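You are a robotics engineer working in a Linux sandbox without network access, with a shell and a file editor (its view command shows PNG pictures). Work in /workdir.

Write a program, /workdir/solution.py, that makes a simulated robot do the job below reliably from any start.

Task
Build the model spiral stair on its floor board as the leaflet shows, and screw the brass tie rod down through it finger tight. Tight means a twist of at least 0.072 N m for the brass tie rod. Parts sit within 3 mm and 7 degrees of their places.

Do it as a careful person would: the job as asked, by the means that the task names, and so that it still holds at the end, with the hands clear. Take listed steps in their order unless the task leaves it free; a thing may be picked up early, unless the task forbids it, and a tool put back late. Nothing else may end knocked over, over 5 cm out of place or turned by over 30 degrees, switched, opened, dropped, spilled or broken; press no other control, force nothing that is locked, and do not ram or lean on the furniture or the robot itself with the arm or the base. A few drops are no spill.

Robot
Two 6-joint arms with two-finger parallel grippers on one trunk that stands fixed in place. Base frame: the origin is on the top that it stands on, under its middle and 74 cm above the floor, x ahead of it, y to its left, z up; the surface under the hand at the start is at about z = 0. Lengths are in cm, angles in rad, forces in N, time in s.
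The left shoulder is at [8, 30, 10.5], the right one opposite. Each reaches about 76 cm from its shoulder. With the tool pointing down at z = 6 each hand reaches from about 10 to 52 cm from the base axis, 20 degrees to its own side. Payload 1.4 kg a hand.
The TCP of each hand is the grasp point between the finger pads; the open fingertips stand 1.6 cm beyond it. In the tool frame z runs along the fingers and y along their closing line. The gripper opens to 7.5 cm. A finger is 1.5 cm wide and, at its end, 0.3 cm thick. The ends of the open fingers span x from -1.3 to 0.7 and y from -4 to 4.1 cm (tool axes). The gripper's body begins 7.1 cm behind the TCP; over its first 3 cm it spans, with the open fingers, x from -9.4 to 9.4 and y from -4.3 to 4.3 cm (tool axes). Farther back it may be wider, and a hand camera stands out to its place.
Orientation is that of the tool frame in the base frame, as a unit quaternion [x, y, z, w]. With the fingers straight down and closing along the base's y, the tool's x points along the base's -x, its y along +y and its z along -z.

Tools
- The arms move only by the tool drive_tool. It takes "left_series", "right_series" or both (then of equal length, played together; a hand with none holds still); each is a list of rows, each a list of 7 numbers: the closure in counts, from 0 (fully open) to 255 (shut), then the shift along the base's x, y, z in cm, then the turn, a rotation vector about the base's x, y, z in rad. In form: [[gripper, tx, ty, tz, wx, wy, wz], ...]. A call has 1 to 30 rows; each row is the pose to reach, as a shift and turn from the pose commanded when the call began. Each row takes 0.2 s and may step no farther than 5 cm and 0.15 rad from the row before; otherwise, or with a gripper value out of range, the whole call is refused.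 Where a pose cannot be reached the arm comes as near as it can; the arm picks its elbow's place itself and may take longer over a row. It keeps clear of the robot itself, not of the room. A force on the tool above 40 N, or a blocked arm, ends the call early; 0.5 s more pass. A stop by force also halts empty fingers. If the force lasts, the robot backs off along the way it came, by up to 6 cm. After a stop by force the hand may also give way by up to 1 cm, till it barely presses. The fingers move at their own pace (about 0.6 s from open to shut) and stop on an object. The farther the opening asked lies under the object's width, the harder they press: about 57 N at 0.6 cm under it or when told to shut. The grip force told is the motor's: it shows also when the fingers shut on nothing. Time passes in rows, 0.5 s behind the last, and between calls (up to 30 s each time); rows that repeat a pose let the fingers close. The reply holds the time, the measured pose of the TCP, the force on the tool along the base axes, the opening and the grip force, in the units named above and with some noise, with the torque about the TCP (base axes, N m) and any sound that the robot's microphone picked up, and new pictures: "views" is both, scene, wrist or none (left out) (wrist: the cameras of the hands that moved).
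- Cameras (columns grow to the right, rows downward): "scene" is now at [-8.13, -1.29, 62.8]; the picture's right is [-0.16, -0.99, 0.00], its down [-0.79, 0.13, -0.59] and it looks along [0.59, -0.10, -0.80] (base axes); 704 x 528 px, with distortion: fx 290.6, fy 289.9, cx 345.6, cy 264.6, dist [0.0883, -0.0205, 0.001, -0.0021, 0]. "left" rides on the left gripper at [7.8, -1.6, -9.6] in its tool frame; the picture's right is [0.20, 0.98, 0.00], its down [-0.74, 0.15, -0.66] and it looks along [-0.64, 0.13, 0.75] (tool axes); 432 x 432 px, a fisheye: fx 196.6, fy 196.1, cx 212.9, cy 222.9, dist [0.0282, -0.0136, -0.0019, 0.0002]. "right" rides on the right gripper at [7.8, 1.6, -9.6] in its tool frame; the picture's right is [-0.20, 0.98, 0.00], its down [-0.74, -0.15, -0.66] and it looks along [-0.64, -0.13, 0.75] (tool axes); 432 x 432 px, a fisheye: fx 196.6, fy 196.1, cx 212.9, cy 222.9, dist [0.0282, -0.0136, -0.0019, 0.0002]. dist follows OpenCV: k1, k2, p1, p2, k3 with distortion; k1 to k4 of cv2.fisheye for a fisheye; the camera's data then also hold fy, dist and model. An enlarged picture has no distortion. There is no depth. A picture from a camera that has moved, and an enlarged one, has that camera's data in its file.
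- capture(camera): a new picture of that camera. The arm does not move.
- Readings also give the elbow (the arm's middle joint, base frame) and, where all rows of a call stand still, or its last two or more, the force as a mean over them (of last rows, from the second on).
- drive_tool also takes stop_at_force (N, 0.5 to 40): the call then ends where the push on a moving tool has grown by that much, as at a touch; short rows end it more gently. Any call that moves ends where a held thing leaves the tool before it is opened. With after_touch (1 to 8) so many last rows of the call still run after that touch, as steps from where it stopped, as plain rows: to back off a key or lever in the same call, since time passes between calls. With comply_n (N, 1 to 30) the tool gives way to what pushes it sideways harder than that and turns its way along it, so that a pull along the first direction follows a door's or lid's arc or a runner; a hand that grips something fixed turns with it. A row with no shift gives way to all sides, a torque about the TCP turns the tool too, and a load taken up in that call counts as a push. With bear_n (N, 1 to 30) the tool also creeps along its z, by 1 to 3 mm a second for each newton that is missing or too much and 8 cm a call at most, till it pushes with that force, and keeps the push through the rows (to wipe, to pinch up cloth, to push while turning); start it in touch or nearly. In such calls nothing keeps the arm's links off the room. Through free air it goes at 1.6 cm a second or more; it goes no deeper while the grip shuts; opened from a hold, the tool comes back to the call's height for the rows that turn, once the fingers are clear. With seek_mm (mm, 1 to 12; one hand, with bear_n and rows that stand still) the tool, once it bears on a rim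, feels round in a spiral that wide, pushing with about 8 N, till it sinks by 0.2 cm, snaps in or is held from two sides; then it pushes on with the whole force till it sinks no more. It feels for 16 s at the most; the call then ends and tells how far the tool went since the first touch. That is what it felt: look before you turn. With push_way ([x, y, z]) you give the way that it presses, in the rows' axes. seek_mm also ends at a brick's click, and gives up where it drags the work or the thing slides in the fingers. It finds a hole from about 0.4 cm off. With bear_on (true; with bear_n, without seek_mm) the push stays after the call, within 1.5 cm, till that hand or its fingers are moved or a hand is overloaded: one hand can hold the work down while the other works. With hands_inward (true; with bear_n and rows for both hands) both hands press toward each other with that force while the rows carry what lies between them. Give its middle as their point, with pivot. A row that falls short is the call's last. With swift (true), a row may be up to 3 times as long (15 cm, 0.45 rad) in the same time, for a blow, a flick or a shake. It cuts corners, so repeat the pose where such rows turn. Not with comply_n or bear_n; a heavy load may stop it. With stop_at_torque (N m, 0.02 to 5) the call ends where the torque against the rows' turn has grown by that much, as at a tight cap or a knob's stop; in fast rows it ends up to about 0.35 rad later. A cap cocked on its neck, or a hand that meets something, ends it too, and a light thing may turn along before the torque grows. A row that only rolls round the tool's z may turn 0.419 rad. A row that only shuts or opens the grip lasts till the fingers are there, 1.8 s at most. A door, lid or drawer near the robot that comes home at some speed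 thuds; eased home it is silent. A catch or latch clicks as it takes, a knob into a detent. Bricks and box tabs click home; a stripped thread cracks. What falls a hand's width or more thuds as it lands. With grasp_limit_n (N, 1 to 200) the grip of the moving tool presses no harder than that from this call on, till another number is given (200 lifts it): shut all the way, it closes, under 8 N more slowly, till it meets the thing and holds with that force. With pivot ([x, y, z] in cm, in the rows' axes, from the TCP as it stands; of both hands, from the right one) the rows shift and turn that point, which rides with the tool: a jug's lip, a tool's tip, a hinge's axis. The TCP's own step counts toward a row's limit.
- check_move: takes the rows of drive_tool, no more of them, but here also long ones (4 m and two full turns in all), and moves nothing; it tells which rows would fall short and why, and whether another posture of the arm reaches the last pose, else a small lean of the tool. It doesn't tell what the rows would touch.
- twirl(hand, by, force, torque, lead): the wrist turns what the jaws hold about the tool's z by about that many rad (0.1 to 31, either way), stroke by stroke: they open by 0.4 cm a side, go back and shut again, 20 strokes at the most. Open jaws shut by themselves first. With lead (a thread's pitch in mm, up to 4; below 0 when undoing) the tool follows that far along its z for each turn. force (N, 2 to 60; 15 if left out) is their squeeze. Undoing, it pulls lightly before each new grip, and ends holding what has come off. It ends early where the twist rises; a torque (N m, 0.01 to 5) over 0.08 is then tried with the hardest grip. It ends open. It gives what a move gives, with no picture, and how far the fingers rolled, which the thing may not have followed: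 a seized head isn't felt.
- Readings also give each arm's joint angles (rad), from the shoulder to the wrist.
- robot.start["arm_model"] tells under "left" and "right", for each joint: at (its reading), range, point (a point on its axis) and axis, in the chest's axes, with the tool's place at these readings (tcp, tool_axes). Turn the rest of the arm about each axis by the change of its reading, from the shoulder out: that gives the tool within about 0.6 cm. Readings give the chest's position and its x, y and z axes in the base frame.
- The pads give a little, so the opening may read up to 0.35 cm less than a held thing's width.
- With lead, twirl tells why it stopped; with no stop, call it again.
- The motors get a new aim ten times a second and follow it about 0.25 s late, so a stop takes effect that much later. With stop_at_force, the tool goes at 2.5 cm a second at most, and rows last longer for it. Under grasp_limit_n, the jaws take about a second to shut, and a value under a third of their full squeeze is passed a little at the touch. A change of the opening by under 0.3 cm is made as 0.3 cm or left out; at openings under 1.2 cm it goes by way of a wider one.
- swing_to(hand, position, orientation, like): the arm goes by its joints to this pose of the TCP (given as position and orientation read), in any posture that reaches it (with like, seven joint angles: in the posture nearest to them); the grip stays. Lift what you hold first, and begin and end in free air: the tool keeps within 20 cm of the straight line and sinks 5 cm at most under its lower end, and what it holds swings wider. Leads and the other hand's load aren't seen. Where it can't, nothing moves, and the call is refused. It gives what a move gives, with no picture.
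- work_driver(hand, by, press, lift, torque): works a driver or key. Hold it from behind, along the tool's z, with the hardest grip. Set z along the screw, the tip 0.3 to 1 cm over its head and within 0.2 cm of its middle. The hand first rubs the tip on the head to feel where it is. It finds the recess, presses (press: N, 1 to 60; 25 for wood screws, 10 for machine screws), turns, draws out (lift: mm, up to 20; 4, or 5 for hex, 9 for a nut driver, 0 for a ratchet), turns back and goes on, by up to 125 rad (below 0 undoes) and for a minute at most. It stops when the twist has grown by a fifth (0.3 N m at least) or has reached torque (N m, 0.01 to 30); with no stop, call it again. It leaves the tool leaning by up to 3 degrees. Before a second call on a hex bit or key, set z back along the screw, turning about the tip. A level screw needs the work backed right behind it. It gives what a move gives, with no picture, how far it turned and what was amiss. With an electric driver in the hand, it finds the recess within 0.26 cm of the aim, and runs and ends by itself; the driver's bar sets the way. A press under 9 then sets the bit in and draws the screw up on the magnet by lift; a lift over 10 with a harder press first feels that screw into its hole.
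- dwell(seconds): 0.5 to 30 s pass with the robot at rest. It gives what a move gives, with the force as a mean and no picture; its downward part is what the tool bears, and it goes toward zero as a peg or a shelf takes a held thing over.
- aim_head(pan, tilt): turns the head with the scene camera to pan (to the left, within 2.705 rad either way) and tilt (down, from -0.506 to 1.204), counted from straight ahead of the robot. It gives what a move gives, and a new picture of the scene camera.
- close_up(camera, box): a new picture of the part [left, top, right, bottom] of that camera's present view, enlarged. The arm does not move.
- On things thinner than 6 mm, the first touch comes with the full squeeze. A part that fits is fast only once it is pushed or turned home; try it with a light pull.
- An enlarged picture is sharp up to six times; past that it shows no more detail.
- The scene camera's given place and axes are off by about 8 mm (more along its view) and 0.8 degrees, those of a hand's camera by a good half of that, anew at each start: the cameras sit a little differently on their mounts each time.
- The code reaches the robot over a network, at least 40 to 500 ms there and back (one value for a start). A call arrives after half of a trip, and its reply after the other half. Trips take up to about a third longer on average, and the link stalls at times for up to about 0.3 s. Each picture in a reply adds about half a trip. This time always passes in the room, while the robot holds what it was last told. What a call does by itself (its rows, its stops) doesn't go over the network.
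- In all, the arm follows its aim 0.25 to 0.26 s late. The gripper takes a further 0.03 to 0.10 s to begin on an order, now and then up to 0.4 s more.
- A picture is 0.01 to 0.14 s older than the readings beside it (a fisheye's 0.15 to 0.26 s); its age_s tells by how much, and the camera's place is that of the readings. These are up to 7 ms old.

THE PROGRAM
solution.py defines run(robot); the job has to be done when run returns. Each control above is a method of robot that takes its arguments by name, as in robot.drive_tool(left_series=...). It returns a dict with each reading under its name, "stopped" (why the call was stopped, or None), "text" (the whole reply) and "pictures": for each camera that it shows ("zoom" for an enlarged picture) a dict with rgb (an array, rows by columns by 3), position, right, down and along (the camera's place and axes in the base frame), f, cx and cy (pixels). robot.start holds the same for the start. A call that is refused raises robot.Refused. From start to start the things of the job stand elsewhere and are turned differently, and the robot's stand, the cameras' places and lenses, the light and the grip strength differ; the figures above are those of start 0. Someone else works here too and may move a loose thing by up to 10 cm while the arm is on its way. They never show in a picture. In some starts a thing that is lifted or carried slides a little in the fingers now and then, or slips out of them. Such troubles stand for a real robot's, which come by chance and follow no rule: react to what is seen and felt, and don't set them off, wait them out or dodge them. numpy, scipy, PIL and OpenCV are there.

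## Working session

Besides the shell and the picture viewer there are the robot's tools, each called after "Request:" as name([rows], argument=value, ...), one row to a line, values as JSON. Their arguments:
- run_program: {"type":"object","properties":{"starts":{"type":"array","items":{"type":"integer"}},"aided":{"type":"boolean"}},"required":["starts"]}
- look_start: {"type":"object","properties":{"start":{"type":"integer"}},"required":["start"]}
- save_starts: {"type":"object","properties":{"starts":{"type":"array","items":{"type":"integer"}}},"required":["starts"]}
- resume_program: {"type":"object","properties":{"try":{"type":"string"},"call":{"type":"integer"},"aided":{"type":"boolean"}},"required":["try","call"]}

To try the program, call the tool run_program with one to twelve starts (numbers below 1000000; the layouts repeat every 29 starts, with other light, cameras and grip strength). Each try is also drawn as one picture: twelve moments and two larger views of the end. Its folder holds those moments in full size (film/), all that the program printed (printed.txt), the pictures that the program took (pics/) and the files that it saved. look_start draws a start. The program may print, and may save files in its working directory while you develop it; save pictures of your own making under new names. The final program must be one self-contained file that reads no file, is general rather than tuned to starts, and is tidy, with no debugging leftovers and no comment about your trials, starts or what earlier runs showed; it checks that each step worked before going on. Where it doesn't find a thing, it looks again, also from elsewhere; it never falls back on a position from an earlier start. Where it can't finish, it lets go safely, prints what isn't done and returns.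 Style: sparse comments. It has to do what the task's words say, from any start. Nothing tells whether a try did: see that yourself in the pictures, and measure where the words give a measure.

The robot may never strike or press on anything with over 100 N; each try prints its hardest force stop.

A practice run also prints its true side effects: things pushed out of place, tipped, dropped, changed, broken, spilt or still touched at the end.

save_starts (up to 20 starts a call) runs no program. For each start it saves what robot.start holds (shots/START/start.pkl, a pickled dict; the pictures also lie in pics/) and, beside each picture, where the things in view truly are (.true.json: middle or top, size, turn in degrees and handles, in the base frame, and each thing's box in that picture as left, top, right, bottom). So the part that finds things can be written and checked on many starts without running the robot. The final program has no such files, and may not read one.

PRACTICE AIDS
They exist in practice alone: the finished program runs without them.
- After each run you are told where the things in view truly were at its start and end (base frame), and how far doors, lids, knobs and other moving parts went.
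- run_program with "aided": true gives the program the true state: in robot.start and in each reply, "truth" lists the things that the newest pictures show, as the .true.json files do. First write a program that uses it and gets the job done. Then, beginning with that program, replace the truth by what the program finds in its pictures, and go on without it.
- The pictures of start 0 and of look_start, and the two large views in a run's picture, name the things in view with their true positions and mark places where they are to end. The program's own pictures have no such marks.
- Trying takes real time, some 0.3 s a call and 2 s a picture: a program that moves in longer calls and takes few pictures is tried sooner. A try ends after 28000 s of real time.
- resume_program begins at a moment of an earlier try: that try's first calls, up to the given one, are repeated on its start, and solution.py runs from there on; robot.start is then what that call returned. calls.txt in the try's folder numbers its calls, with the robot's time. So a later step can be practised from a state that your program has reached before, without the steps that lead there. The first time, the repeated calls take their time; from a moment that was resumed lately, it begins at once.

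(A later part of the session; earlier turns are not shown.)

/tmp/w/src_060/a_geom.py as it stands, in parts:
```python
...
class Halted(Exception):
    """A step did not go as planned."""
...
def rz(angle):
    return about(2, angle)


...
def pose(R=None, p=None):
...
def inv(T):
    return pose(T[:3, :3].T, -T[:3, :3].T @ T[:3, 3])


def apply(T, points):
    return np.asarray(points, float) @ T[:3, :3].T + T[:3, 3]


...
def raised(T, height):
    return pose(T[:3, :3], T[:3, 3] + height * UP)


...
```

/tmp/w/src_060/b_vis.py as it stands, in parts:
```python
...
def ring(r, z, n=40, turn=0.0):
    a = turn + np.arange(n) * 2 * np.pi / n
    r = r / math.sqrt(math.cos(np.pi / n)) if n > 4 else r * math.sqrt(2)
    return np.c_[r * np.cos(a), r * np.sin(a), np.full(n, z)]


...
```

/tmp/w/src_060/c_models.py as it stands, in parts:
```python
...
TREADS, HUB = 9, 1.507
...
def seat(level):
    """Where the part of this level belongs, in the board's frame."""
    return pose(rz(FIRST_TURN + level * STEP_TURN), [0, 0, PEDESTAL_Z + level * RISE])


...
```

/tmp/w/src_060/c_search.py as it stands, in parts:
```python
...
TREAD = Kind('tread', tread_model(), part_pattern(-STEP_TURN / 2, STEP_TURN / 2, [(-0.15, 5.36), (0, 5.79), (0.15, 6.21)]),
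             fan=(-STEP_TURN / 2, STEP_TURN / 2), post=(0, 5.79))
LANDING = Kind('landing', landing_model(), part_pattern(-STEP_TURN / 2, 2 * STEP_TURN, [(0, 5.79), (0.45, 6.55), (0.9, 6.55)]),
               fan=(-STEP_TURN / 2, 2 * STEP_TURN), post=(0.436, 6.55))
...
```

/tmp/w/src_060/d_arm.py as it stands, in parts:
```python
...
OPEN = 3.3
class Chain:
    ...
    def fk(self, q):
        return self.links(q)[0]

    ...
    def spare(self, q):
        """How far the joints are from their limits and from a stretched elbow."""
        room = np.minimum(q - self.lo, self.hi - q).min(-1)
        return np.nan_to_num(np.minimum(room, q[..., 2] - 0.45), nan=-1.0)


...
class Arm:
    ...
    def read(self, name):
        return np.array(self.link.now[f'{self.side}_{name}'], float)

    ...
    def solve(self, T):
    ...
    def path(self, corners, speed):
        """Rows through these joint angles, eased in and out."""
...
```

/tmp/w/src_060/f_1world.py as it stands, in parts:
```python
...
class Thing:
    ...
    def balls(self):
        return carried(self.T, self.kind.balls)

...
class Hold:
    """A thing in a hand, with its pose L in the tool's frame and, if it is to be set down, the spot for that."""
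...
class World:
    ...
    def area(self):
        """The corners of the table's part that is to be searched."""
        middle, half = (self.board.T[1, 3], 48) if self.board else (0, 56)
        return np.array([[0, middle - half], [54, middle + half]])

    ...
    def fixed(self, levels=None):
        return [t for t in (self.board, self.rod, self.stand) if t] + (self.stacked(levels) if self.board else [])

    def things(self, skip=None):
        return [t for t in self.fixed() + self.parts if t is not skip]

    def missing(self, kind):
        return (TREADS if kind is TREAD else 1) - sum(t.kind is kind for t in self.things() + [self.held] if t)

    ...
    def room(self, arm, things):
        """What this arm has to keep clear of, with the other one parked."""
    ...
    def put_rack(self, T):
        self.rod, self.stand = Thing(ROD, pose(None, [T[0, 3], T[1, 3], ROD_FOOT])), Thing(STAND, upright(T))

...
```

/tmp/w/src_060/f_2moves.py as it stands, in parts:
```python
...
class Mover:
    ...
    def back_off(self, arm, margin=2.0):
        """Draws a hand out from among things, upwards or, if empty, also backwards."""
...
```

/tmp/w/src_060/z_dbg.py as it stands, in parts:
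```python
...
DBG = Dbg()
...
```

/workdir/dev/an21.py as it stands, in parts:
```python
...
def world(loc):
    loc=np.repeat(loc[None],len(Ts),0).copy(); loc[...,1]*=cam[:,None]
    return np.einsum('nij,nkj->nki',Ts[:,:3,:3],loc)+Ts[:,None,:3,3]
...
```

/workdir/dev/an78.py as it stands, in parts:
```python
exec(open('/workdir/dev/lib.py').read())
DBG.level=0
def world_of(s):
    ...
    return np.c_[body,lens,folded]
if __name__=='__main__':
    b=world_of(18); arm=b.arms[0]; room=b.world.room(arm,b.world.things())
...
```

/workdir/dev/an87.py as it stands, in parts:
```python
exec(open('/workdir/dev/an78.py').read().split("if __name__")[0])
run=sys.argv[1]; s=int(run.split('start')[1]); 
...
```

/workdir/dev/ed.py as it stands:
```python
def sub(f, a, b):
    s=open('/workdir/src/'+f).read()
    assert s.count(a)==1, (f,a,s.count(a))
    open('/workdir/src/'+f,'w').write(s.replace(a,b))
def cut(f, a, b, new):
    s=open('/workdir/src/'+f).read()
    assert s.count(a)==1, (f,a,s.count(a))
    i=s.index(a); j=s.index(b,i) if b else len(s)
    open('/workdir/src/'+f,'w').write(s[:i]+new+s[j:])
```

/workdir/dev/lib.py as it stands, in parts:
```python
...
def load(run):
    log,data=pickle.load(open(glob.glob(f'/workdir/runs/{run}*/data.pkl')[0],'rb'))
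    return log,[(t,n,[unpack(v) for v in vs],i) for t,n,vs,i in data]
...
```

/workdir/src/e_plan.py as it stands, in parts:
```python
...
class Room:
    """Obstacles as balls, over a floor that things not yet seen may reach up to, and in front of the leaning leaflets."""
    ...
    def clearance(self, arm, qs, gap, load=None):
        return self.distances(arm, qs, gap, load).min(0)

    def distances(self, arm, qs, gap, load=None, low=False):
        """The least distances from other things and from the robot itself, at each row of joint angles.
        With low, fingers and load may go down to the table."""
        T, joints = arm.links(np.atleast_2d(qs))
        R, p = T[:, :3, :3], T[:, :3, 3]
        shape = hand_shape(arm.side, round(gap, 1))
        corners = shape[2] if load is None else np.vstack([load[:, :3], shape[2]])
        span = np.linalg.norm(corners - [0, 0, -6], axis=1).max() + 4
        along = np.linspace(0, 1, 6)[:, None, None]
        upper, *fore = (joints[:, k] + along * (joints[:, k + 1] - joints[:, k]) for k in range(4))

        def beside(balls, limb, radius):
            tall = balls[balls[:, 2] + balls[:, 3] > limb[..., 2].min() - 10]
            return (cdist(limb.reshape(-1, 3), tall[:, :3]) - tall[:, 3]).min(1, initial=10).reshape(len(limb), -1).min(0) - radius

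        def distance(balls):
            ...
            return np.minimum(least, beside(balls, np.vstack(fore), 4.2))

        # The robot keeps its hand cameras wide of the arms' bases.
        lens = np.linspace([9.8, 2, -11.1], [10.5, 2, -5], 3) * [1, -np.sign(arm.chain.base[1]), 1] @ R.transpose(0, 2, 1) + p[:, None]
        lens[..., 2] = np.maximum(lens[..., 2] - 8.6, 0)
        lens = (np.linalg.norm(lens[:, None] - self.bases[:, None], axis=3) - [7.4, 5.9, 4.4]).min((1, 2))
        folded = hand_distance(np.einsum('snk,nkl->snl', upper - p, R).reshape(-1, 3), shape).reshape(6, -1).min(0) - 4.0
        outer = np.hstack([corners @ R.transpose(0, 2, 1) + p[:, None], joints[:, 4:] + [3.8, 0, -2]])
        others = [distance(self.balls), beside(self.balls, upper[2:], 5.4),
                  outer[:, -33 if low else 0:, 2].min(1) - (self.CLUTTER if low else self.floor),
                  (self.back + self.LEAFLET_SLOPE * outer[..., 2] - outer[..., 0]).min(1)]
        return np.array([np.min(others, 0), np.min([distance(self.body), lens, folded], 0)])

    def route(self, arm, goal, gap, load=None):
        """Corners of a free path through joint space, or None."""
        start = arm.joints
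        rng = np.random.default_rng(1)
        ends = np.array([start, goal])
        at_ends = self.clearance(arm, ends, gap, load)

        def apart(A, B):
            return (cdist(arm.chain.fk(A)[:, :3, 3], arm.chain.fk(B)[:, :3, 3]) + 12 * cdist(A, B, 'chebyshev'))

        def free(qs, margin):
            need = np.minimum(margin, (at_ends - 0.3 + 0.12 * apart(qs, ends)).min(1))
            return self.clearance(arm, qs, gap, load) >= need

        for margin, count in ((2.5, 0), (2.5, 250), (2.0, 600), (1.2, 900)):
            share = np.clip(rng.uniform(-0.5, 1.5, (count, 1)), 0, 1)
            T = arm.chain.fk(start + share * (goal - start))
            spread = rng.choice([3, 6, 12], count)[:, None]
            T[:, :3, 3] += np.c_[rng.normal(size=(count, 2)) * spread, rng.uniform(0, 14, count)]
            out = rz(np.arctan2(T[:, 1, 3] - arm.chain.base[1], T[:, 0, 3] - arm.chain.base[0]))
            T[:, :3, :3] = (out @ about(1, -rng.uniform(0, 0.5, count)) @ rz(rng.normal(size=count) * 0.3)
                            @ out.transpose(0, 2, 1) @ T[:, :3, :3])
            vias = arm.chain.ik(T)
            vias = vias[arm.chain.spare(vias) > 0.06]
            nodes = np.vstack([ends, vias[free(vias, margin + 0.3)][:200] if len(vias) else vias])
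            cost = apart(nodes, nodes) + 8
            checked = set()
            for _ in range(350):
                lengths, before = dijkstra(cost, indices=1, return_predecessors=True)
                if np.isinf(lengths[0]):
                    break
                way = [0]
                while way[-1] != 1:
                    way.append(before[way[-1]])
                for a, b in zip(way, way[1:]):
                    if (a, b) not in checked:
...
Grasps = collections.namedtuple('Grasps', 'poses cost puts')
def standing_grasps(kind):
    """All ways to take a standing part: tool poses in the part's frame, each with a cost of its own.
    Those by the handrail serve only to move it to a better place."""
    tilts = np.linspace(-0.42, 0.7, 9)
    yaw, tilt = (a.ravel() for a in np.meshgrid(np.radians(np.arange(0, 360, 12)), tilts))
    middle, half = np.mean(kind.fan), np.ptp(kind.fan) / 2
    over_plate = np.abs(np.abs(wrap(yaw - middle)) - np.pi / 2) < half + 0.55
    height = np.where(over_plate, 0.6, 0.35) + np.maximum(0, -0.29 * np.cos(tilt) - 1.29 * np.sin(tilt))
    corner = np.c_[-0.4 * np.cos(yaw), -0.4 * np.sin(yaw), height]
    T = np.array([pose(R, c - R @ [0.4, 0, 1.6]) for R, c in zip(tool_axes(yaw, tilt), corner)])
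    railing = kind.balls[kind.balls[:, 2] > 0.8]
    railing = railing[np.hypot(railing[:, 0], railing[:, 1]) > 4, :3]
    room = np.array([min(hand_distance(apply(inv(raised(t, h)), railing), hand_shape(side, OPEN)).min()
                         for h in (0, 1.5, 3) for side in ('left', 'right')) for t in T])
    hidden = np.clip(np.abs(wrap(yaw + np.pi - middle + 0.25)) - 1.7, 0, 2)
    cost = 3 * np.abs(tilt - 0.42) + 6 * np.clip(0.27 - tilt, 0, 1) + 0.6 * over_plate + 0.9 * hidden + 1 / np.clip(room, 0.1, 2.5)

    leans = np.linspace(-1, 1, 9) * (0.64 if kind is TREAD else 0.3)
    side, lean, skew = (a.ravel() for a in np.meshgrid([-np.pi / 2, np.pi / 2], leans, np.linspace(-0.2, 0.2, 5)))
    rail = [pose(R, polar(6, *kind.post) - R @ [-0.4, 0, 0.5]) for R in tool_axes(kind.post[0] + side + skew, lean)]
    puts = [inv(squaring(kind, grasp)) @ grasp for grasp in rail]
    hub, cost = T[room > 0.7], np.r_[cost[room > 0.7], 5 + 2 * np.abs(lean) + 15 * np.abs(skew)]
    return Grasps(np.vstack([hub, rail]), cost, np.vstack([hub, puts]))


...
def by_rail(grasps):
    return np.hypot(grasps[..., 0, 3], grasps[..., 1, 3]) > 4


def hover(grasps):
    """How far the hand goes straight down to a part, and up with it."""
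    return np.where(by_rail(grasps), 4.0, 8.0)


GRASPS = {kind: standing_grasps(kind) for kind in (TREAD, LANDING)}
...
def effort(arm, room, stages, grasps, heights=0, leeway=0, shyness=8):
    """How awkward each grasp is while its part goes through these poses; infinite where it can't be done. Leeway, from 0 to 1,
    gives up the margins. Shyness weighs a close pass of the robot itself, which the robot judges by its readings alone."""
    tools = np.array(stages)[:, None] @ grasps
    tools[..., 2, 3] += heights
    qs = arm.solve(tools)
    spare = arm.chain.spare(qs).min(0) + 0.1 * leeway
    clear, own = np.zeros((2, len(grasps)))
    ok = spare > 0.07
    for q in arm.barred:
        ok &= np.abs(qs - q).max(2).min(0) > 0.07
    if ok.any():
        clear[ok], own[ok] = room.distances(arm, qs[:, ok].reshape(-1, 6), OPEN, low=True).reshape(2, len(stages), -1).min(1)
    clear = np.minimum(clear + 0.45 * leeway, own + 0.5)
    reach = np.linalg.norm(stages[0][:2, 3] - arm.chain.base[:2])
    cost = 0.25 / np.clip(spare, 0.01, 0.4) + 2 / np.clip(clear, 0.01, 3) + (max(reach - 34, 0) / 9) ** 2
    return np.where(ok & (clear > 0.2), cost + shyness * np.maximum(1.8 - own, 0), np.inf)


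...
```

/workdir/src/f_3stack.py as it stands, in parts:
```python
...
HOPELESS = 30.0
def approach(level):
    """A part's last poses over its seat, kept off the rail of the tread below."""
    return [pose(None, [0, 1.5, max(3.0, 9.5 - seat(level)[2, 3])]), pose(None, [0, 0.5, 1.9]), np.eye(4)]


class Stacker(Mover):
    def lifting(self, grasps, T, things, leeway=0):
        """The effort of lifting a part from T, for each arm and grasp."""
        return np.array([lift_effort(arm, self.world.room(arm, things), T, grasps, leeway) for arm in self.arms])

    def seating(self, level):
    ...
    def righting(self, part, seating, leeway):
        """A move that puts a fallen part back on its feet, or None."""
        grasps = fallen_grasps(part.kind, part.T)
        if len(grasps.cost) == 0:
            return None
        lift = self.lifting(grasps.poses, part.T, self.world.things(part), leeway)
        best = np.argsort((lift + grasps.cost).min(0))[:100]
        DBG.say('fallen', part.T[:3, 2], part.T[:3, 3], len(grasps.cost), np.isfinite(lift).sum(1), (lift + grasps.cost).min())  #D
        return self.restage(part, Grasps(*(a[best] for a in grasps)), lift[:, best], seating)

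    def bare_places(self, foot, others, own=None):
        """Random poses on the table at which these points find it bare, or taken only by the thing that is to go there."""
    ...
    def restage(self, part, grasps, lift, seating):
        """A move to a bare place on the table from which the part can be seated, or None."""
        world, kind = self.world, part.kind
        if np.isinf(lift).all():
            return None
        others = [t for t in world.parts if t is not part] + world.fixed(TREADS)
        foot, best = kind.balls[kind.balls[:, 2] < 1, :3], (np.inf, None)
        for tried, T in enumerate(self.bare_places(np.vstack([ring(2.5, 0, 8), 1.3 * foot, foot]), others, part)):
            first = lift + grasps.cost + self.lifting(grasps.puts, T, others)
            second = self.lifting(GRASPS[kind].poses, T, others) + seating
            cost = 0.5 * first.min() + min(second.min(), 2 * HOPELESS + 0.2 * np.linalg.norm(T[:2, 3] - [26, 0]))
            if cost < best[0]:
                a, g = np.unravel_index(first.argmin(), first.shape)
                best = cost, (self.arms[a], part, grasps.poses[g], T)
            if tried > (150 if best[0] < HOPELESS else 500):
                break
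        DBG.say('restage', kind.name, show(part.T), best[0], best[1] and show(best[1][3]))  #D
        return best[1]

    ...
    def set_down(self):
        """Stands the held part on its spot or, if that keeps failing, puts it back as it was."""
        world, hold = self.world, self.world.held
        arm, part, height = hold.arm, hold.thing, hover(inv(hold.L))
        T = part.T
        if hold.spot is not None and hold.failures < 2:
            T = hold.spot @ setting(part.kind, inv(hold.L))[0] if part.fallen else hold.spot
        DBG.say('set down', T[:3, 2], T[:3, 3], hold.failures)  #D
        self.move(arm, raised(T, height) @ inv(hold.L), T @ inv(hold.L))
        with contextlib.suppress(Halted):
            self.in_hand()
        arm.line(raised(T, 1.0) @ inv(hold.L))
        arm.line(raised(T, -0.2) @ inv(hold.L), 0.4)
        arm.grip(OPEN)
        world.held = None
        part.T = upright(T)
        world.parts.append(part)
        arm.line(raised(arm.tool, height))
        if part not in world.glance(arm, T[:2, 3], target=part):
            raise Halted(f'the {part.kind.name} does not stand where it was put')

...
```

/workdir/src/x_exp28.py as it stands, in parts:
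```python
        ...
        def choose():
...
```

```bash
cd /workdir; cp -r src /tmp/w/src_063; python3 - <<'EOF'
exec(open('/workdir/dev/ed.py').read())
print(open('/workdir/dev/ed.py').read())
f='e_plan.py'
sub(f,'''        """The least distances from other things and from the robot itself, at each row of joint angles.
        With low, fingers and load may go down to the table."""''','''        """The least distances from other things, from floor and back, and from the robot itself, at each row of joint angles.
        With low, fingers and load may go down to the table."""''')
sub(f,'''        others = [distance(self.balls), beside(self.balls, upper[2:], 5.4),
                  outer[:, -33 if low else 0:, 2].min(1) - (self.CLUTTER if low else self.floor),
                  (self.back + self.LEAFLET_SLOPE * outer[..., 2] - outer[..., 0]).min(1)]
        return np.array([np.min(others, 0), np.min([distance(self.body), lens, folded], 0)])
''','''        floor = outer[:, -33 if low else 0:, 2].min(1) - (self.CLUTTER if low else self.floor)
        back = (self.back + self.LEAFLET_SLOPE * outer[..., 2] - outer[..., 0]).min(1)
        return np.array([np.minimum(distance(self.balls), beside(self.balls, upper[2:], 5.4)), np.minimum(floor, back),
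                         np.min([distance(self.body), lens, folded], 0)])
''')
sub(f,'''        rng = np.random.default_rng(1)
        ends = np.array([start, goal])
        at_ends = self.clearance(arm, ends, gap, load)
''','''        rng = np.random.default_rng(1 + len(arm.barred))
        ends = np.array([start, goal])
        at_ends = self.distances(arm, ends, gap, load)[:, None]
''')
sub(f,'''            need = np.minimum(margin, (at_ends - 0.3 + 0.12 * apart(qs, ends)).min(1))
            return self.clearance(arm, qs, gap, load) >= need
''','''            """Near the ends, each distance may be as small as it is there."""
            need = (at_ends - 0.3 + (0.12 - 0.08 * np.minimum(at_ends, 0)) * apart(qs, ends)).min(2)
            return (self.distances(arm, qs, gap, load) >= np.minimum(margin, need)).all(0)
''')
sub(f,'''    clear, own = np.zeros((2, len(grasps)))
''','''    apart = np.zeros((3, len(grasps)))
''')
sub(f,'''        clear[ok], own[ok] = room.distances(arm, qs[:, ok].reshape(-1, 6), OPEN, low=True).reshape(2, len(stages), -1).min(1)
    clear = np.minimum(clear + 0.45 * leeway, own + 0.5)
''','''        apart[:, ok] = room.distances(arm, qs[:, ok].reshape(-1, 6), OPEN, low=True).reshape(3, len(stages), -1).min(1)
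    clear, own = np.minimum(apart[:2].min(0) + 0.45 * leeway, apart[2] + 0.5), apart[2]
''')
sub(f,"leans = np.linspace(-1, 1, 9) *","leans = np.linspace(-1, 1, 17) *")
f='f_3stack.py'
sub(f,'''        lift = self.lifting(grasps.poses, part.T, self.world.things(part), leeway)
        best = np.argsort((lift + grasps.cost).min(0))[:100]
''','''        lift = self.lifting(grasps.poses, part.T, self.world.things(part), leeway)
''')
sub(f,"return self.restage(part, Grasps(*(a[best] for a in grasps)), lift[:, best], seating)","return self.restage(part, grasps, lift, seating)")
cut(f,"        others = [t for t in world.parts if t is not part] + world.fixed(TREADS)","        DBG.say('restage'",'''        lift = lift + grasps.cost - (lift + grasps.cost).min()
        easiest = [g for g in np.argsort(lift.min(0))[:100] if lift[:, g].min() < HOPELESS]
        seatable = np.isfinite(seating).any(0)
        others = [t for t in world.parts if t is not part] + world.fixed(TREADS)
        foot, best = kind.balls[kind.balls[:, 2] < 1, :3], (np.inf, None)
        for tried, T in enumerate(self.bare_places(np.vstack([ring(2.5, 0, 8), 1.3 * foot, foot]), others, part)):
            first = lift[:, easiest] + self.lifting(grasps.puts[easiest], T, others)
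            if 0.5 * first.min() < best[0]:
                second = self.lifting(GRASPS[kind].poses[seatable], T, others) + seating[:, seatable]
                cost = 0.5 * first.min() + second.min(initial=2 * HOPELESS + 0.2 * np.linalg.norm(T[:2, 3] - [26, 0]))
                if cost < best[0]:
                    a, g = np.unravel_index(first.argmin(), first.shape)
                    best = cost, (self.arms[a], part, grasps.poses[easiest[g]], T)
            if tried > (150 if best[0] < HOPELESS else 500):
                break
''')
sub(f,"if hold.spot is not None and hold.failures < 2:","if hold.spot is not None and hold.failures < 3:")
EOF
grep -n "distances(" src/*.py dev/an86.py; sed -n '/def restage/,/def pick/p' src/f_3stack.py
```

```text
def sub(f, a, b):
    s=open('/workdir/src/'+f).read()
    assert s.count(a)==1, (f,a,s.count(a))
    open('/workdir/src/'+f,'w').write(s.replace(a,b))
def cut(f, a, b, new):
    s=open('/workdir/src/'+f).read()
    assert s.count(a)==1, (f,a,s.count(a))
    i=s.index(a); j=s.index(b,i) if b else len(s)
    open('/workdir/src/'+f,'w').write(s[:i]+new+s[j:])

src/e_plan.py:33:        return self.distances(arm, qs, gap, load).min(0)
src/e_plan.py:35:    def distances(self, arm, qs, gap, load=None, low=False):
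src/e_plan.py:76:        at_ends = self.distances(arm, ends, gap, load)[:, None]
src/e_plan.py:84:            return (self.distances(arm, qs, gap, load) >= np.minimum(margin, need)).all(0)
src/e_plan.py:213:        apart[:, ok] = room.distances(arm, qs[:, ok].reshape(-1, 6), OPEN, low=True).reshape(3, len(stages), -1).min(1)
dev/an86.py:23:        own=w.room(arm,w.things(part)).distances(arm,arm.solve(np.array([raised(part.T,h)@g for h in (0,2,4)])),OPEN,low=True)[1].min(); worst=min(worst,own)
    def restage(self, part, grasps, lift, seating):
        """A move to a bare place on the table from which the part can be seated, or None."""
        world, kind = self.world, part.kind
        if np.isinf(lift).all():
            return None
        lift = lift + grasps.cost - (lift + grasps.cost).min()
        easiest = [g for g in np.argsort(lift.min(0))[:100] if lift[:, g].min() < HOPELESS]
        seatable = np.isfinite(seating).any(0)
        others = [t for t in world.parts if t is not part] + world.fixed(TREADS)
        foot, best = kind.balls[kind.balls[:, 2] < 1, :3], (np.inf, None)
        for tried, T in enumerate(self.bare_places(np.vstack([ring(2.5, 0, 8), 1.3 * foot, foot]), others, part)):
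            first = lift[:, easiest] + self.lifting(grasps.puts[easiest], T, others)
            if 0.5 * first.min() < best[0]:
                second = self.lifting(GRASPS[kind].poses[seatable], T, others) + seating[:, seatable]
                cost = 0.5 * first.min() + second.min(initial=2 * HOPELESS + 0.2 * np.linalg.norm(T[:2, 3] - [26, 0]))
                if cost < best[0]:
                    a, g = np.unravel_index(first.argmin(), first.shape)
                    best = cost, (self.arms[a], part, grasps.poses[easiest[g]], T)
            if tried > (150 if best[0] < HOPELESS else 500):
                break
        DBG.say('restage', kind.name, show(part.T), best[0], best[1] and show(best[1][3]))  #D
        return best[1]

    def pick(self, arm, part, grasp, spot):
```

```bash
cd /workdir; cat > dev/an88.py <<'EOF'
import os
SRC=os.environ.get('SRC','/workdir/src')
exec(open('/workdir/dev/an78.py').read().split("if __name__")[0].replace("exec(open('/workdir/dev/lib.py').read())","exec(open('/workdir/dev/lib.py').read().replace('/workdir/src',SRC))"))
import time
Arm.joints=property(lambda self:self.q); Arm.gap=OPEN
DBG.level=0
for s in map(int,sys.argv[1:]):
    Arm.q=np.array([0.012,0.438,1.339,1.37,1.557,0.017])
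    b=world_of(s); w=b.world; t0=time.time()
    for a in b.arms: a.q=a.parked
    def places(foot,others,own=None):
        for a in b.arms: a.q=a.parked
        taken=np.vstack([t.balls for t in others])[:,:2]
        for x,y,turn in b.rng.uniform([10,w.area[0,1]+8,-np.pi],[w.back-4,w.area[1,1]-8,np.pi],(3000,3)):
            T=pose(rz(turn),[x,y,0])
            if cdist(apply(T,foot)[:,:2],taken).min()>2: yield T
    b.bare_places=places; w.back=44
    if w.missing(TREAD) or w.missing(LANDING) or w.rod is None:
        for k in range(max(w.missing(TREAD),0)): w.parts.append(Thing(TREAD,pose(None,[40,-20-10*k if w.board.T[1,3]>0 else 20+10*k,0])))
        if w.missing(LANDING): w.parts.append(Thing(LANDING,pose(None,[30,-25 if w.board.T[1,3]>0 else 25,0])))
        if w.rod is None: w.put_rack(pose(None,[45,60,0]))
    out=[]; corners=[]; fails=[]; least=[]
    def go(arm,q,tag):
        room=w.room(arm,w.things()); load=w.load(arm)
        r=room.route(arm,q,OPEN,load)
        if r is None: fails.append((len(w.stack),tag))
        else:
            corners.append(len(r)); path=np.vstack([arm.q,r]); qs=np.vstack([np.linspace(a,c,25) for a,c in zip(path,path[1:])])
            only=Room(room.balls,np.array([[99,99,99,1.]]),-99,999,np.array([[99,99,0.]]))
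            least.append((round(only.clearance(arm,qs,OPEN,load).min(),1),len(w.stack),tag))
        arm.q=q
    try:
      for n in range(16):
        if len(w.stack)>TREADS: break
        arm,part,g,spot=b.choose()
        for o in b.arms:
            if o is not arm and np.abs(o.q-o.parked).max()>0.1: go(o,o.parked,'park')
        go(arm,arm.solve(raised(part.T,hover(g))@g),'pick')
        w.parts.remove(part); w.held=Hold(arm,part,inv(g),spot)
        if spot is None:
            level=len(w.stack)
            go(arm,arm.solve(w.board.T@seat(level)@approach(level)[0]@g),'seat'); w.held=None
            w.stack.append(seat(level)); arm.q=arm.solve(w.board.T@seat(level)@g)
            arm.travel=lambda qs,speed=0,arm=arm: setattr(arm,'q',qs[-1])
            b.back_off(arm,1.0)
        else:
            out.append('L%d %s %s(%.0f,%.0f) -> (%.0f,%.0f)'%(len(w.stack),arm.side[0],'rail' if by_rail(g) else 'hub',*part.T[:2,3],*spot[:2,3]))
            go(arm,arm.solve(raised(spot,hover(g))@g),'spot'); w.held=None; part.T=spot; w.parts.append(part)
    except Halted as e: out.append(str(e))
    print(s,len(w.stack),'fails',fails,'corners',np.bincount(corners).tolist(),'least',[(float(a),c,d) for a,c,d in sorted(least)[:3]],out,'%.0fs'%(time.time()-t0),flush=True)
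EOF
nproc; export OMP_NUM_THREADS=1 OPENBLAS_NUM_THREADS=1
(seq 0 28 | xargs -P 4 -n 2 python3 dev/an88.py > /tmp/w/an88_new.txt 2>&1); sort -n /tmp/w/an88_new.txt | cut -c1-260
```

```text
2
0 10 fails [] corners [0, 6, 15, 3] least [(1.0, 1, 'seat'), (1.2, 7, 'pick'), (1.5, 2, 'pick')] [] 76s
1 10 fails [] corners [0, 3, 14, 4] least [(0.6, 1, 'pick'), (0.6, 1, 'seat'), (1.2, 5, 'pick')] [] 75s
2 10 fails [] corners [0, 9, 12] least [(1.1, 1, 'seat'), (1.2, 5, 'pick'), (1.2, 6, 'park')] [] 62s
3 10 fails [] corners [0, 8, 12, 4] least [(1.1, 1, 'seat'), (1.2, 8, 'pick'), (1.4, 5, 'park')] [] 72s
4 10 fails [] corners [0, 8, 12, 2] least [(1.0, 1, 'seat'), (1.5, 2, 'pick'), (1.5, 3, 'pick')] [] 70s
5 10 fails [] corners [0, 9, 15, 1] least [(1.1, 1, 'seat'), (1.5, 2, 'pick'), (1.5, 3, 'park')] [] 68s
6 10 fails [] corners [0, 5, 11, 4] least [(1.2, 1, 'seat'), (1.2, 4, 'pick'), (1.5, 2, 'pick')] [] 75s
7 10 fails [] corners [0, 8, 12, 2] least [(1.1, 1, 'seat'), (1.5, 2, 'pick'), (1.5, 4, 'pick')] [] 77s
8 10 fails [] corners [0, 3, 19, 1] least [(1.0, 1, 'seat'), (1.1, 8, 'pick'), (1.5, 2, 'pick')] ['L4 r rail(13,-24) -> (33,-41)'] 79s
9 10 fails [] corners [0, 5, 13, 4] least [(1.1, 1, 'seat'), (1.5, 2, 'park'), (1.5, 3, 'pick')] [] 71s
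10 10 fails [] corners [0, 10, 14, 2] least [(1.1, 1, 'seat'), (1.5, 2, 'pick'), (1.5, 2, 'seat')] ['L9 r hub(47,-6) -> (22,-6)'] 66s
11 10 fails [] corners [0, 4, 17, 3] least [(1.1, 1, 'seat'), (1.2, 5, 'pick'), (1.5, 2, 'pick')] ['L8 r rail(15,-25) -> (32,-27)'] 80s
12 10 fails [] corners [0, 4, 17, 1] least [(1.1, 1, 'seat'), (1.2, 5, 'pick'), (1.5, 2, 'pick')] ['L9 l hub(45,10) -> (21,3)'] 67s
13 10 fails [] corners [0, 9, 11, 3] least [(1.1, 1, 'seat'), (1.2, 6, 'park'), (1.5, 2, 'pick')] [] 70s
14 10 fails [] corners [0, 6, 17, 1] least [(1.1, 1, 'seat'), (1.2, 6, 'pick'), (1.2, 8, 'park')] [] 72s
15 10 fails [] corners [0, 8, 12, 4] least [(1.1, 1, 'seat'), (1.3, 1, 'spot'), (1.5, 2, 'park')] ['L1 l rail(8,17) -> (18,48)'] 88s
16 10 fails [] corners [0, 4, 17, 3] least [(1.1, 1, 'seat'), (1.2, 6, 'pick'), (1.2, 6, 'seat')] ['L4 l rail(12,22) -> (12,61)', 'L9 l hub(24,3) -> (20,9)'] 99s
17 10 fails [] corners [0, 8, 17] least [(1.0, 1, 'seat'), (1.2, 5, 'park'), (1.4, 4, 'park')] [] 53s
18 10 fails [] corners [0, 5, 15, 2] least [(1.1, 1, 'seat'), (1.5, 3, 'pick'), (1.5, 4, 'pick')] ['L6 l rail(7,43) -> (13,55)'] 86s
19 10 fails [] corners [0, 4, 12, 4] least [(1.1, 1, 'seat'), (1.5, 2, 'pick'), (1.5, 3, 'pick')] [] 45s
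20 10 fails [] corners [0, 4, 13, 5] least [(1.1, 1, 'seat'), (1.5, 2, 'pick'), (1.5, 3, 'park')] [] 72s
21 10 fails [] corners [0, 9, 11, 2] least [(1.1, 1, 'seat'), (1.5, 2, 'pick'), (1.5, 5, 'pick')] [] 75s
22 10 fails [] corners [0, 7, 18, 1] least [(1.1, 1, 'seat'), (1.5, 2, 'pick'), (1.5, 3, 'pick')] ['L8 r hub(40,-14) -> (17,2)', 'L9 r hub(50,-13) -> (12,0)'] 80s
23 10 fails [] corners [0, 11, 12, 1] least [(1.2, 1, 'seat'), (1.2, 5, 'park'), (1.2, 6, 'pick')] [] 84s
24 10 fails [(5, 'seat')] corners [0, 6, 13, 3] least [(1.0, 1, 'seat'), (1.3, 5, 'pick'), (1.5, 2, 'pick')] [] 55s
25 10 fails [] corners [0, 13, 10, 3] least [(1.1, 1, 'seat'), (1.2, 7, 'park'), (1.3, 5, 'seat')] [] 37s
26 10 fails [(4, 'seat')] corners [0, 4, 14, 3] least [(1.1, 1, 'seat'), (1.2, 7, 'pick'), (1.5, 2, 'pick')] ['L6 l rail(16,35) -> (13,50)'] 70s
27 10 fails [] corners [0, 12, 12, 1] least [(1.2, 1, 'seat'), (1.5, 5, 'park'), (1.5, 7, 'pick')] [] 31s
28 10 fails [] corners [0, 9, 12, 1] least [(1.1, 1, 'seat'), (1.5, 2, 'pick'), (1.5, 3, 'pick')] [] 62s
```

```bash
cd /workdir; export OMP_NUM_THREADS=1 OPENBLAS_NUM_THREADS=1; (echo 24 26 0 1 8 15 18 11 | SRC=/tmp/w/src_060 xargs -P 2 -n 4 python3 dev/an88.py > /tmp/w/an88_old.txt 2>&1); sort -n /tmp/w/an88_old.txt | cut -c1-260; diff /tmp/w/src_060/e_plan.py src/e_plan.py | head -80
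```

```text
0 10 fails [] corners [0, 7, 15, 2] least [(1.0, 1, 'seat'), (1.5, 2, 'pick'), (1.5, 3, 'pick')] [] 21s
1 10 fails [] corners [0, 3, 14, 4] least [(0.6, 1, 'pick'), (0.6, 1, 'seat'), (1.2, 5, 'pick')] [] 25s
8 10 fails [] corners [0, 3, 17, 1] least [(1.0, 1, 'seat'), (1.1, 3, 'pick'), (1.1, 3, 'seat')] [] 17s
11 10 fails [] corners [0, 3, 17, 3] least [(1.1, 1, 'seat'), (1.2, 8, 'park'), (1.4, 6, 'pick')] [] 25s
15 10 fails [] corners [0, 10, 11, 3] least [(1.1, 1, 'seat'), (1.5, 2, 'park'), (1.5, 8, 'pick')] [] 18s
18 10 fails [] corners [0, 4, 13, 3] least [(1.1, 1, 'seat'), (1.5, 3, 'pick'), (1.5, 4, 'pick')] [] 23s
24 10 fails [(5, 'seat')] corners [0, 6, 13, 3] least [(1.0, 1, 'seat'), (1.4, 5, 'pick'), (1.5, 2, 'pick')] [] 17s
26 10 fails [] corners [0, 4, 15, 1] least [(1.1, 1, 'seat'), (1.2, 7, 'pick'), (1.3, 3, 'pick')] [] 21s
32,34c32,37
<     def clearance(self, arm, qs, gap, load=None, low=False):
<         """Least distance at each row of joint angles. With low, fingers and load may go down to the table,
<         and it is left to the robot to judge a close pass of its own body."""
---
>     def clearance(self, arm, qs, gap, load=None):
>         return self.distances(arm, qs, gap, load).min(0)
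> 
>     def distances(self, arm, qs, gap, load=None, low=False):
>         """The least distances from other things, from floor and back, and from the robot itself, at each row of joint angles.
>         With low, fingers and load may go down to the table."""
62d64
<         own = np.min([distance(self.body), lens, folded], 0)
64,66c66,69
<         return np.min([distance(self.balls), beside(self.balls, upper[2:], 5.4), np.maximum(own, 0.35 + 0.13 * own) if low else own,
<                        outer[:, -33 if low else 0:, 2].min(1) - (self.CLUTTER if low else self.floor),
<                        (self.back + self.LEAFLET_SLOPE * outer[..., 2] - outer[..., 0]).min(1)], 0)
---
>         floor = outer[:, -33 if low else 0:, 2].min(1) - (self.CLUTTER if low else self.floor)
>         back = (self.back + self.LEAFLET_SLOPE * outer[..., 2] - outer[..., 0]).min(1)
>         return np.array([np.minimum(distance(self.balls), beside(self.balls, upper[2:], 5.4)), np.minimum(floor, back),
>                          np.min([distance(self.body), lens, folded], 0)])
71c74
<         rng = np.random.default_rng(1)
---
>         rng = np.random.default_rng(1 + len(arm.barred))
73c76
<         at_ends = self.clearance(arm, ends, gap, load)
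---
>         at_ends = self.distances(arm, ends, gap, load)[:, None]
79,80c82,84
<             need = np.minimum(margin, (at_ends - 0.3 + 0.12 * apart(qs, ends)).min(1))
<             return self.clearance(arm, qs, gap, load) >= need
---
>             """Near the ends, each distance may be as small as it is there."""
>             need = (at_ends - 0.3 + (0.12 - 0.08 * np.minimum(at_ends, 0)) * apart(qs, ends)).min(2)
>             return (self.distances(arm, qs, gap, load) >= np.minimum(margin, need)).all(0)
135,138c139,150
<     side, lean = (a.ravel() for a in np.meshgrid([-np.pi / 2, np.pi / 2], np.linspace(-1, 1, 9) * (0.64 if kind is TREAD else 0.3)))
<     rail = [pose(R, polar(6, *kind.post) - R @ [-0.4, 0, 0.5]) for R in tool_axes(kind.post[0] + side, lean)]
<     poses = np.vstack([T[room > 0.7], rail])
<     return Grasps(poses, np.r_[cost[room > 0.7], 5 + 2 * np.abs(lean)], poses)
---
>     leans = np.linspace(-1, 1, 17) * (0.64 if kind is TREAD else 0.3)
>     side, lean, skew = (a.ravel() for a in np.meshgrid([-np.pi / 2, np.pi / 2], leans, np.linspace(-0.2, 0.2, 5)))
>     rail = [pose(R, polar(6, *kind.post) - R @ [-0.4, 0, 0.5]) for R in tool_axes(kind.post[0] + side + skew, lean)]
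>     puts = [inv(squaring(kind, grasp)) @ grasp for grasp in rail]
>     hub, cost = T[room > 0.7], np.r_[cost[room > 0.7], 5 + 2 * np.abs(lean) + 15 * np.abs(skew)]
>     return Grasps(np.vstack([hub, rail]), cost, np.vstack([hub, puts]))
> 
> 
> def squaring(kind, grasp):
>     """How a standing part turns about its post as the fingers shut on its handrail."""
>     post, R = polar(6, *kind.post), rz(wrap(2 * (math.atan2(grasp[1, 1], grasp[0, 1]) - kind.post[0])) / 2)
>     return pose(R, post - R @ post)
189,191c201,203
< def effort(arm, room, stages, grasps, heights=0, leeway=0):
<     """How awkward each grasp is while its part goes through these poses; infinite where it can't be done.
<     Leeway, from 0 to 1, gives up the margins."""
---
> def effort(arm, room, stages, grasps, heights=0, leeway=0, shyness=8):
>     """How awkward each grasp is while its part goes through these poses; infinite where it can't be done. Leeway, from 0 to 1,
>     gives up the margins. Shyness weighs a close pass of the robot itself, which the robot judges by its readings alone."""
196c208
<     clear = np.zeros(len(grasps))
---
>     apart = np.zeros((3, len(grasps)))
201c213,214
<         clear[ok] = room.clearance(arm, qs[:, ok].reshape(-1, 6), OPEN, low=True).reshape(len(stages), -1).min(0) + 0.45 * leeway
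---
>         apart[:, ok] = room.distances(arm, qs[:, ok].reshape(-1, 6), OPEN, low=True).reshape(3, len(stages), -1).min(1)
>     clear, own = np.minimum(apart[:2].min(0) + 0.45 * leeway, apart[2] + 0.5), apart[2]
204c217
<     return np.where(ok & (clear > 0.2), cost, np.inf)
---
>     return np.where(ok & (clear > 0.2), cost + shyness * np.maximum(1.8 - own, 0), np.inf)
209c222
<     cost = effort(arm, room, [T] * 3, grasps, np.outer([0, 0.4, 1], hover(grasps)), leeway)
---
>     cost = effort(arm, room, [T] * 3, grasps, np.outer([0, 0.4, 1], hover(grasps)), leeway, 100)
```

```bash
cd /workdir; export OMP_NUM_THREADS=1 OPENBLAS_NUM_THREADS=1; python3 - <<'EOF'
s=open('dev/an88.py').read()
s=s.replace("if r is None: fails.append((len(w.stack),tag))","""if r is None:
            fails.append((len(w.stack),tag)); print(room.distances(arm,np.array([arm.q,q]),OPEN,load).T, arm.q,q, arm.chain.spare(np.array([arm.q,q])), arm.chain.fk(np.array([arm.q,q]))[:,:3,3], 'rod', w.rod.T[:2,3])
            print(room.distances(arm,np.linspace(arm.q,q,15),OPEN,load))
            ok=[]
            for k in range(6):
                arm.barred.append(np.zeros(6)); ok.append(room.route(arm,q,OPEN,load) is not None)
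            arm.barred=[]; print(ok)""")
open('dev/an89.py','w').write(s)
EOF
python3 dev/an89.py 24 > /tmp/w/a24.txt & python3 dev/an89.py 26; wait; cat /tmp/w/a24.txt
```

```text
[[4.   1.65 4.  ]
 [1.87 5.8  4.  ]] [-1.27 -0.01  1.93  1.01  1.21 -1.03] [ 0.36 -0.21  1.96  0.98  1.65  0.17] [0.53 0.56] [[16.98 57.71  9.97]
 [31.88 20.82 14.12]] rod [25.4 49.1]
[[ 4.    2.69  0.43 -0.32 -0.32 -0.32  0.45  2.92  4.    4.    2.58 -0.1  -0.61  0.16  1.87]
 [ 1.65  1.95  2.23  2.52  2.81  3.1   3.4   3.69  3.99  4.29  4.59  4.89  5.2   5.5   5.8 ]
 [ 4.    4.    4.    4.    4.    4.    4.    4.    4.    4.    4.    4.    4.    4.    4.  ]]
[True, True, True, False, False, False]
26 10 fails [(4, 'seat')] corners [0, 4, 14, 3] least [(1.1, 1, 'seat'), (1.2, 7, 'pick'), (1.5, 2, 'pick')] ['L6 l rail(16,35) -> (13,50)'] 59s
[[1.26 1.65 4.  ]
 [1.87 7.29 4.  ]] [ 0.13 -0.39  2.25  0.92  1.37 -0.48] [1.35 0.11 1.59 1.02 1.61 0.1 ] [0.62 0.52] [[27.78 25.83  9.97]
 [14.29 -4.82 15.61]] rod [25.4 19.1]
[[ 1.26  0.12 -0.32 -0.32 -0.32 -0.19  0.94  3.28  4.    4.    2.45  0.07 -0.41 -0.17  1.87]
 [ 1.65  2.27  2.85  3.4   3.92  4.41  4.86  5.28  5.67  6.02  6.34  6.63  6.88  7.11  7.29]
 [ 4.    4.    4.    4.    4.    4.    4.    4.    4.    4.    4.    4.    4.    4.    4.  ]]
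[False, False, False, False, False, False]
24 10 fails [(5, 'seat')] corners [0, 6, 13, 3] least [(1.0, 1, 'seat'), (1.3, 5, 'pick'), (1.5, 2, 'pick')] [] 41s
```

```bash
cd /workdir; export OMP_NUM_THREADS=1 OPENBLAS_NUM_THREADS=1; python3 - <<'EOF'
s=open('dev/an88.py').read()
s=s.replace("if r is None: fails.append((len(w.stack),tag))","""if r is None:
            fails.append((len(w.stack),tag))
            import inspect,textwrap
            src=open('/workdir/src/e_plan.py').read(); src=textwrap.dedent(src[src.index('    def route('):src.index('# ---------------------------------------------------------------- grasps')])
            for name,subs in (('base',[]),('iters',[('range(350)','range(count*2+1)')]),('high',[('uniform(0, 14,','uniform(0, 20,')]),('both',[('range(350)','range(count*2+1)'),('uniform(0, 14,','uniform(0, 20,')]),
                              ('fewer',[('[:200]','[:80]'),('range(350)','range(700)')]),('tight',[('[3, 6, 12]','[1.5, 3, 6, 12]'),('range(350)','range(700)')]),
                              ('sq',[('cost = apart(nodes, nodes) + 8','cost = apart(nodes, nodes) + 8; length=cost.copy(); cost=cost+ (count>300)*cost**2/30'),('int(cost[a, b] / 2)','int(length[a, b] / 2)')])):
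                t=src
                for a_,b_ in subs: assert a_ in t; t=t.replace(a_,b_)
                d=dict(globals()); exec(t,d); ok=[]; t1=time.time()
                for k in range(6):
                    arm.barred.append(np.zeros(6)); r_=d['route'](room,arm,q,OPEN,load); ok.append(r_ is not None and len(r_))
                arm.barred=[]; print(s,name,ok,'%.0fs'%((time.time()-t1)/6),flush=True)
            raise Halted('x')""")
open('dev/an89.py','w').write(s)
EOF
python3 dev/an89.py 24 > /tmp/w/a24.txt & python3 dev/an89.py 26; wait; cat /tmp/w/a24.txt
```

```text
26 base [2, 2, 3, False, False, False] 4s
26 iters [2, 3, 3, 3, 2, 2] 5s
26 high [2, False, 3, 3, 3, 3] 3s
26 both [4, 3, 3, 3, 3, 3] 2s
26 fewer [3, 3, 3, 4, 3, 3] 1s
26 tight [False, 2, 3, 2, 2, False] 7s
26 sq [5, 5, 4, 4, False, 5] 2s
26 4 fails [(4, 'seat')] corners [0, 2, 7] least [(1.1, 1, 'seat'), (1.5, 2, 'pick'), (1.5, 3, 'pick')] ['x'] 175s
24 base [False, False, False, False, False, False] 3s
24 iters [3, 3, 3, 3, 3, 3] 6s
24 high [False, False, False, 3, False, False] 3s
24 both [3, 3, 3, 3, 3, 3] 5s
24 fewer [3, 3, 4, 3, 3, 3] 1s
24 tight [False, 3, False, False, False, False] 6s
24 sq [False, 4, False, 4, False, False] 3s
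24 5 fails [(5, 'seat')] corners [0, 4, 6, 3] least [(1.0, 1, 'seat'), (1.3, 5, 'pick'), (1.5, 2, 'pick')] ['x'] 188s
```

```bash
cd /workdir; export OMP_NUM_THREADS=1 OPENBLAS_NUM_THREADS=1; python3 - <<'EOF'
exec(open('/workdir/dev/ed.py').read())
f='e_plan.py'
sub(f,"        for margin, count in ((2.5, 0), (2.5, 250), (2.0, 600), (1.2, 900)):\n","        for margin, most in ((2.5, 0), (2.5, 80), (2.0, 80), (1.2, 80), (1.2, 200)):\n            count = 6 * most\n")
sub(f,"[:200] if len(vias)","[:most] if len(vias)")
sub(f,"for _ in range(350):","for _ in range(1 + 9 * most):")
EOF
sed -n '/def route/,/^# ---/p' src/e_plan.py; (seq 0 28 | timeout 570 xargs -P 2 -n 2 python3 dev/an88.py > /tmp/w/an88_new.txt 2>&1); sort -n /tmp/w/an88_new.txt | cut -c1-260
```

```text
    def route(self, arm, goal, gap, load=None):
        """Corners of a free path through joint space, or None."""
        start = arm.joints
        rng = np.random.default_rng(1 + len(arm.barred))
        ends = np.array([start, goal])
        at_ends = self.distances(arm, ends, gap, load)[:, None]

        def apart(A, B):
            return (cdist(arm.chain.fk(A)[:, :3, 3], arm.chain.fk(B)[:, :3, 3]) + 12 * cdist(A, B, 'chebyshev'))

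        def free(qs, margin):
            """Near the ends, each distance may be as small as it is there."""
            need = (at_ends - 0.3 + (0.12 - 0.08 * np.minimum(at_ends, 0)) * apart(qs, ends)).min(2)
            return (self.distances(arm, qs, gap, load) >= np.minimum(margin, need)).all(0)

        for margin, most in ((2.5, 0), (2.5, 80), (2.0, 80), (1.2, 80), (1.2, 200)):
            count = 6 * most
            share = np.clip(rng.uniform(-0.5, 1.5, (count, 1)), 0, 1)
            T = arm.chain.fk(start + share * (goal - start))
            spread = rng.choice([3, 6, 12], count)[:, None]
            T[:, :3, 3] += np.c_[rng.normal(size=(count, 2)) * spread, rng.uniform(0, 14, count)]
            out = rz(np.arctan2(T[:, 1, 3] - arm.chain.base[1], T[:, 0, 3] - arm.chain.base[0]))
            T[:, :3, :3] = (out @ about(1, -rng.uniform(0, 0.5, count)) @ rz(rng.normal(size=count) * 0.3)
                            @ out.transpose(0, 2, 1) @ T[:, :3, :3])
            vias = arm.chain.ik(T)
            vias = vias[arm.chain.spare(vias) > 0.06]
            nodes = np.vstack([ends, vias[free(vias, margin + 0.3)][:most] if len(vias) else vias])
            cost = apart(nodes, nodes) + 8
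            checked = set()
            for _ in range(1 + 9 * most):
                lengths, before = dijkstra(cost, indices=1, return_predecessors=True)
                if np.isinf(lengths[0]):
                    break
                way = [0]
                while way[-1] != 1:
                    way.append(before[way[-1]])
                for a, b in zip(way, way[1:]):
                    if (a, b) not in checked:
                        if not free(np.linspace(nodes[a], nodes[b], 2 + int(cost[a, b] / 2)), margin).all():
                            cost[a, b] = cost[b, a] = np.inf
                            break
                        checked.add((a, b))
                else:
                    return nodes[way[1:]]
        return None


# ---------------------------------------------------------------- grasps
0 10 fails [] corners [0, 6, 16, 2] least [(1.1, 1, 'seat'), (1.2, 7, 'pick'), (1.5, 2, 'pick')] [] 36s
1 10 fails [] corners [0, 3, 14, 4] least [(0.6, 1, 'pick'), (0.6, 1, 'seat'), (1.2, 5, 'pick')] [] 35s
2 10 fails [] corners [0, 9, 11, 1] least [(1.1, 1, 'seat'), (1.2, 5, 'pick'), (1.2, 6, 'park')] [] 30s
3 10 fails [] corners [0, 8, 12, 4] least [(1.1, 1, 'seat'), (1.2, 8, 'pick'), (1.5, 2, 'pick')] [] 34s
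4 10 fails [] corners [0, 8, 14] least [(1.1, 1, 'seat'), (1.5, 2, 'pick'), (1.5, 3, 'pick')] [] 33s
5 10 fails [] corners [0, 9, 15, 1] least [(1.1, 1, 'seat'), (1.5, 2, 'pick'), (1.5, 3, 'park')] [] 31s
6 10 fails [] corners [0, 5, 11, 4] least [(1.2, 1, 'seat'), (1.2, 4, 'pick'), (1.5, 2, 'pick')] [] 34s
7 10 fails [] corners [0, 8, 11, 3] least [(1.1, 1, 'seat'), (1.5, 2, 'pick'), (1.5, 4, 'pick')] [] 36s
8 10 fails [] corners [0, 3, 19, 1] least [(1.1, 1, 'seat'), (1.2, 8, 'pick'), (1.5, 2, 'pick')] ['L4 r rail(13,-24) -> (33,-41)'] 38s
9 10 fails [] corners [0, 5, 12, 5] least [(1.1, 1, 'seat'), (1.5, 2, 'park'), (1.5, 3, 'pick')] [] 34s
10 10 fails [] corners [0, 10, 11, 5] least [(1.1, 1, 'seat'), (1.5, 2, 'pick'), (1.5, 4, 'park')] ['L9 r hub(47,-6) -> (22,-6)'] 28s
11 10 fails [] corners [0, 4, 18, 2] least [(1.1, 1, 'seat'), (1.2, 5, 'pick'), (1.5, 2, 'pick')] ['L8 r rail(15,-25) -> (32,-27)'] 40s
12 10 fails [] corners [0, 4, 16, 2] least [(1.0, 1, 'seat'), (1.2, 5, 'pick'), (1.5, 2, 'pick')] ['L9 l hub(45,10) -> (21,3)'] 31s
13 10 fails [] corners [0, 9, 11, 2, 1] least [(1.1, 1, 'seat'), (1.2, 6, 'park'), (1.5, 2, 'pick')] [] 36s
14 10 fails [] corners [0, 6, 17, 1] least [(1.1, 1, 'seat'), (1.2, 6, 'pick'), (1.2, 8, 'park')] [] 35s
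15 10 fails [] corners [0, 8, 13, 3] least [(1.1, 1, 'seat'), (1.4, 1, 'spot'), (1.5, 2, 'park')] ['L1 l rail(8,17) -> (18,48)'] 43s
16 10 fails [] corners [0, 4, 17, 3] least [(1.0, 1, 'seat'), (1.2, 6, 'pick'), (1.2, 6, 'seat')] ['L4 l rail(12,22) -> (12,61)', 'L9 l hub(24,3) -> (20,9)'] 45s
17 10 fails [] corners [0, 8, 17] least [(1.1, 1, 'seat'), (1.2, 5, 'park'), (1.5, 2, 'park')] [] 26s
18 10 fails [] corners [0, 5, 16, 1] least [(1.1, 1, 'seat'), (1.5, 3, 'pick'), (1.5, 4, 'pick')] ['L6 l rail(7,43) -> (13,55)'] 41s
19 10 fails [] corners [0, 4, 13, 3] least [(1.1, 1, 'seat'), (1.5, 2, 'pick'), (1.5, 3, 'pick')] [] 21s
20 10 fails [] corners [0, 4, 16, 2] least [(1.1, 1, 'seat'), (1.5, 2, 'pick'), (1.5, 3, 'park')] [] 33s
21 10 fails [] corners [0, 9, 12, 1] least [(1.1, 1, 'seat'), (1.5, 2, 'pick'), (1.5, 5, 'pick')] [] 36s
22 10 fails [] corners [0, 7, 17, 2] least [(1.1, 1, 'seat'), (1.5, 2, 'pick'), (1.5, 2, 'seat')] ['L8 r hub(40,-14) -> (17,2)', 'L9 r hub(50,-13) -> (12,0)'] 38s
23 10 fails [] corners [0, 11, 11, 2] least [(1.2, 1, 'seat'), (1.2, 5, 'park'), (1.2, 6, 'pick')] [] 41s
24 10 fails [] corners [0, 6, 13, 4] least [(1.1, 1, 'seat'), (1.3, 5, 'pick'), (1.3, 5, 'seat')] [] 23s
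25 10 fails [] corners [0, 13, 11, 2] least [(1.1, 1, 'seat'), (1.2, 7, 'park'), (1.5, 2, 'pick')] [] 25s
26 10 fails [] corners [0, 4, 12, 6] least [(1.1, 1, 'seat'), (1.2, 7, 'pick'), (1.5, 2, 'pick')] ['L6 l rail(16,35) -> (13,50)'] 39s
27 10 fails [] corners [0, 12, 10, 3] least [(1.2, 1, 'seat'), (1.5, 5, 'park'), (1.5, 7, 'pick')] [] 33s
28 10 fails [] corners [0, 9, 11, 2] least [(1.1, 1, 'seat'), (1.5, 2, 'pick'), (1.5, 3, 'pick')] [] 34s
```

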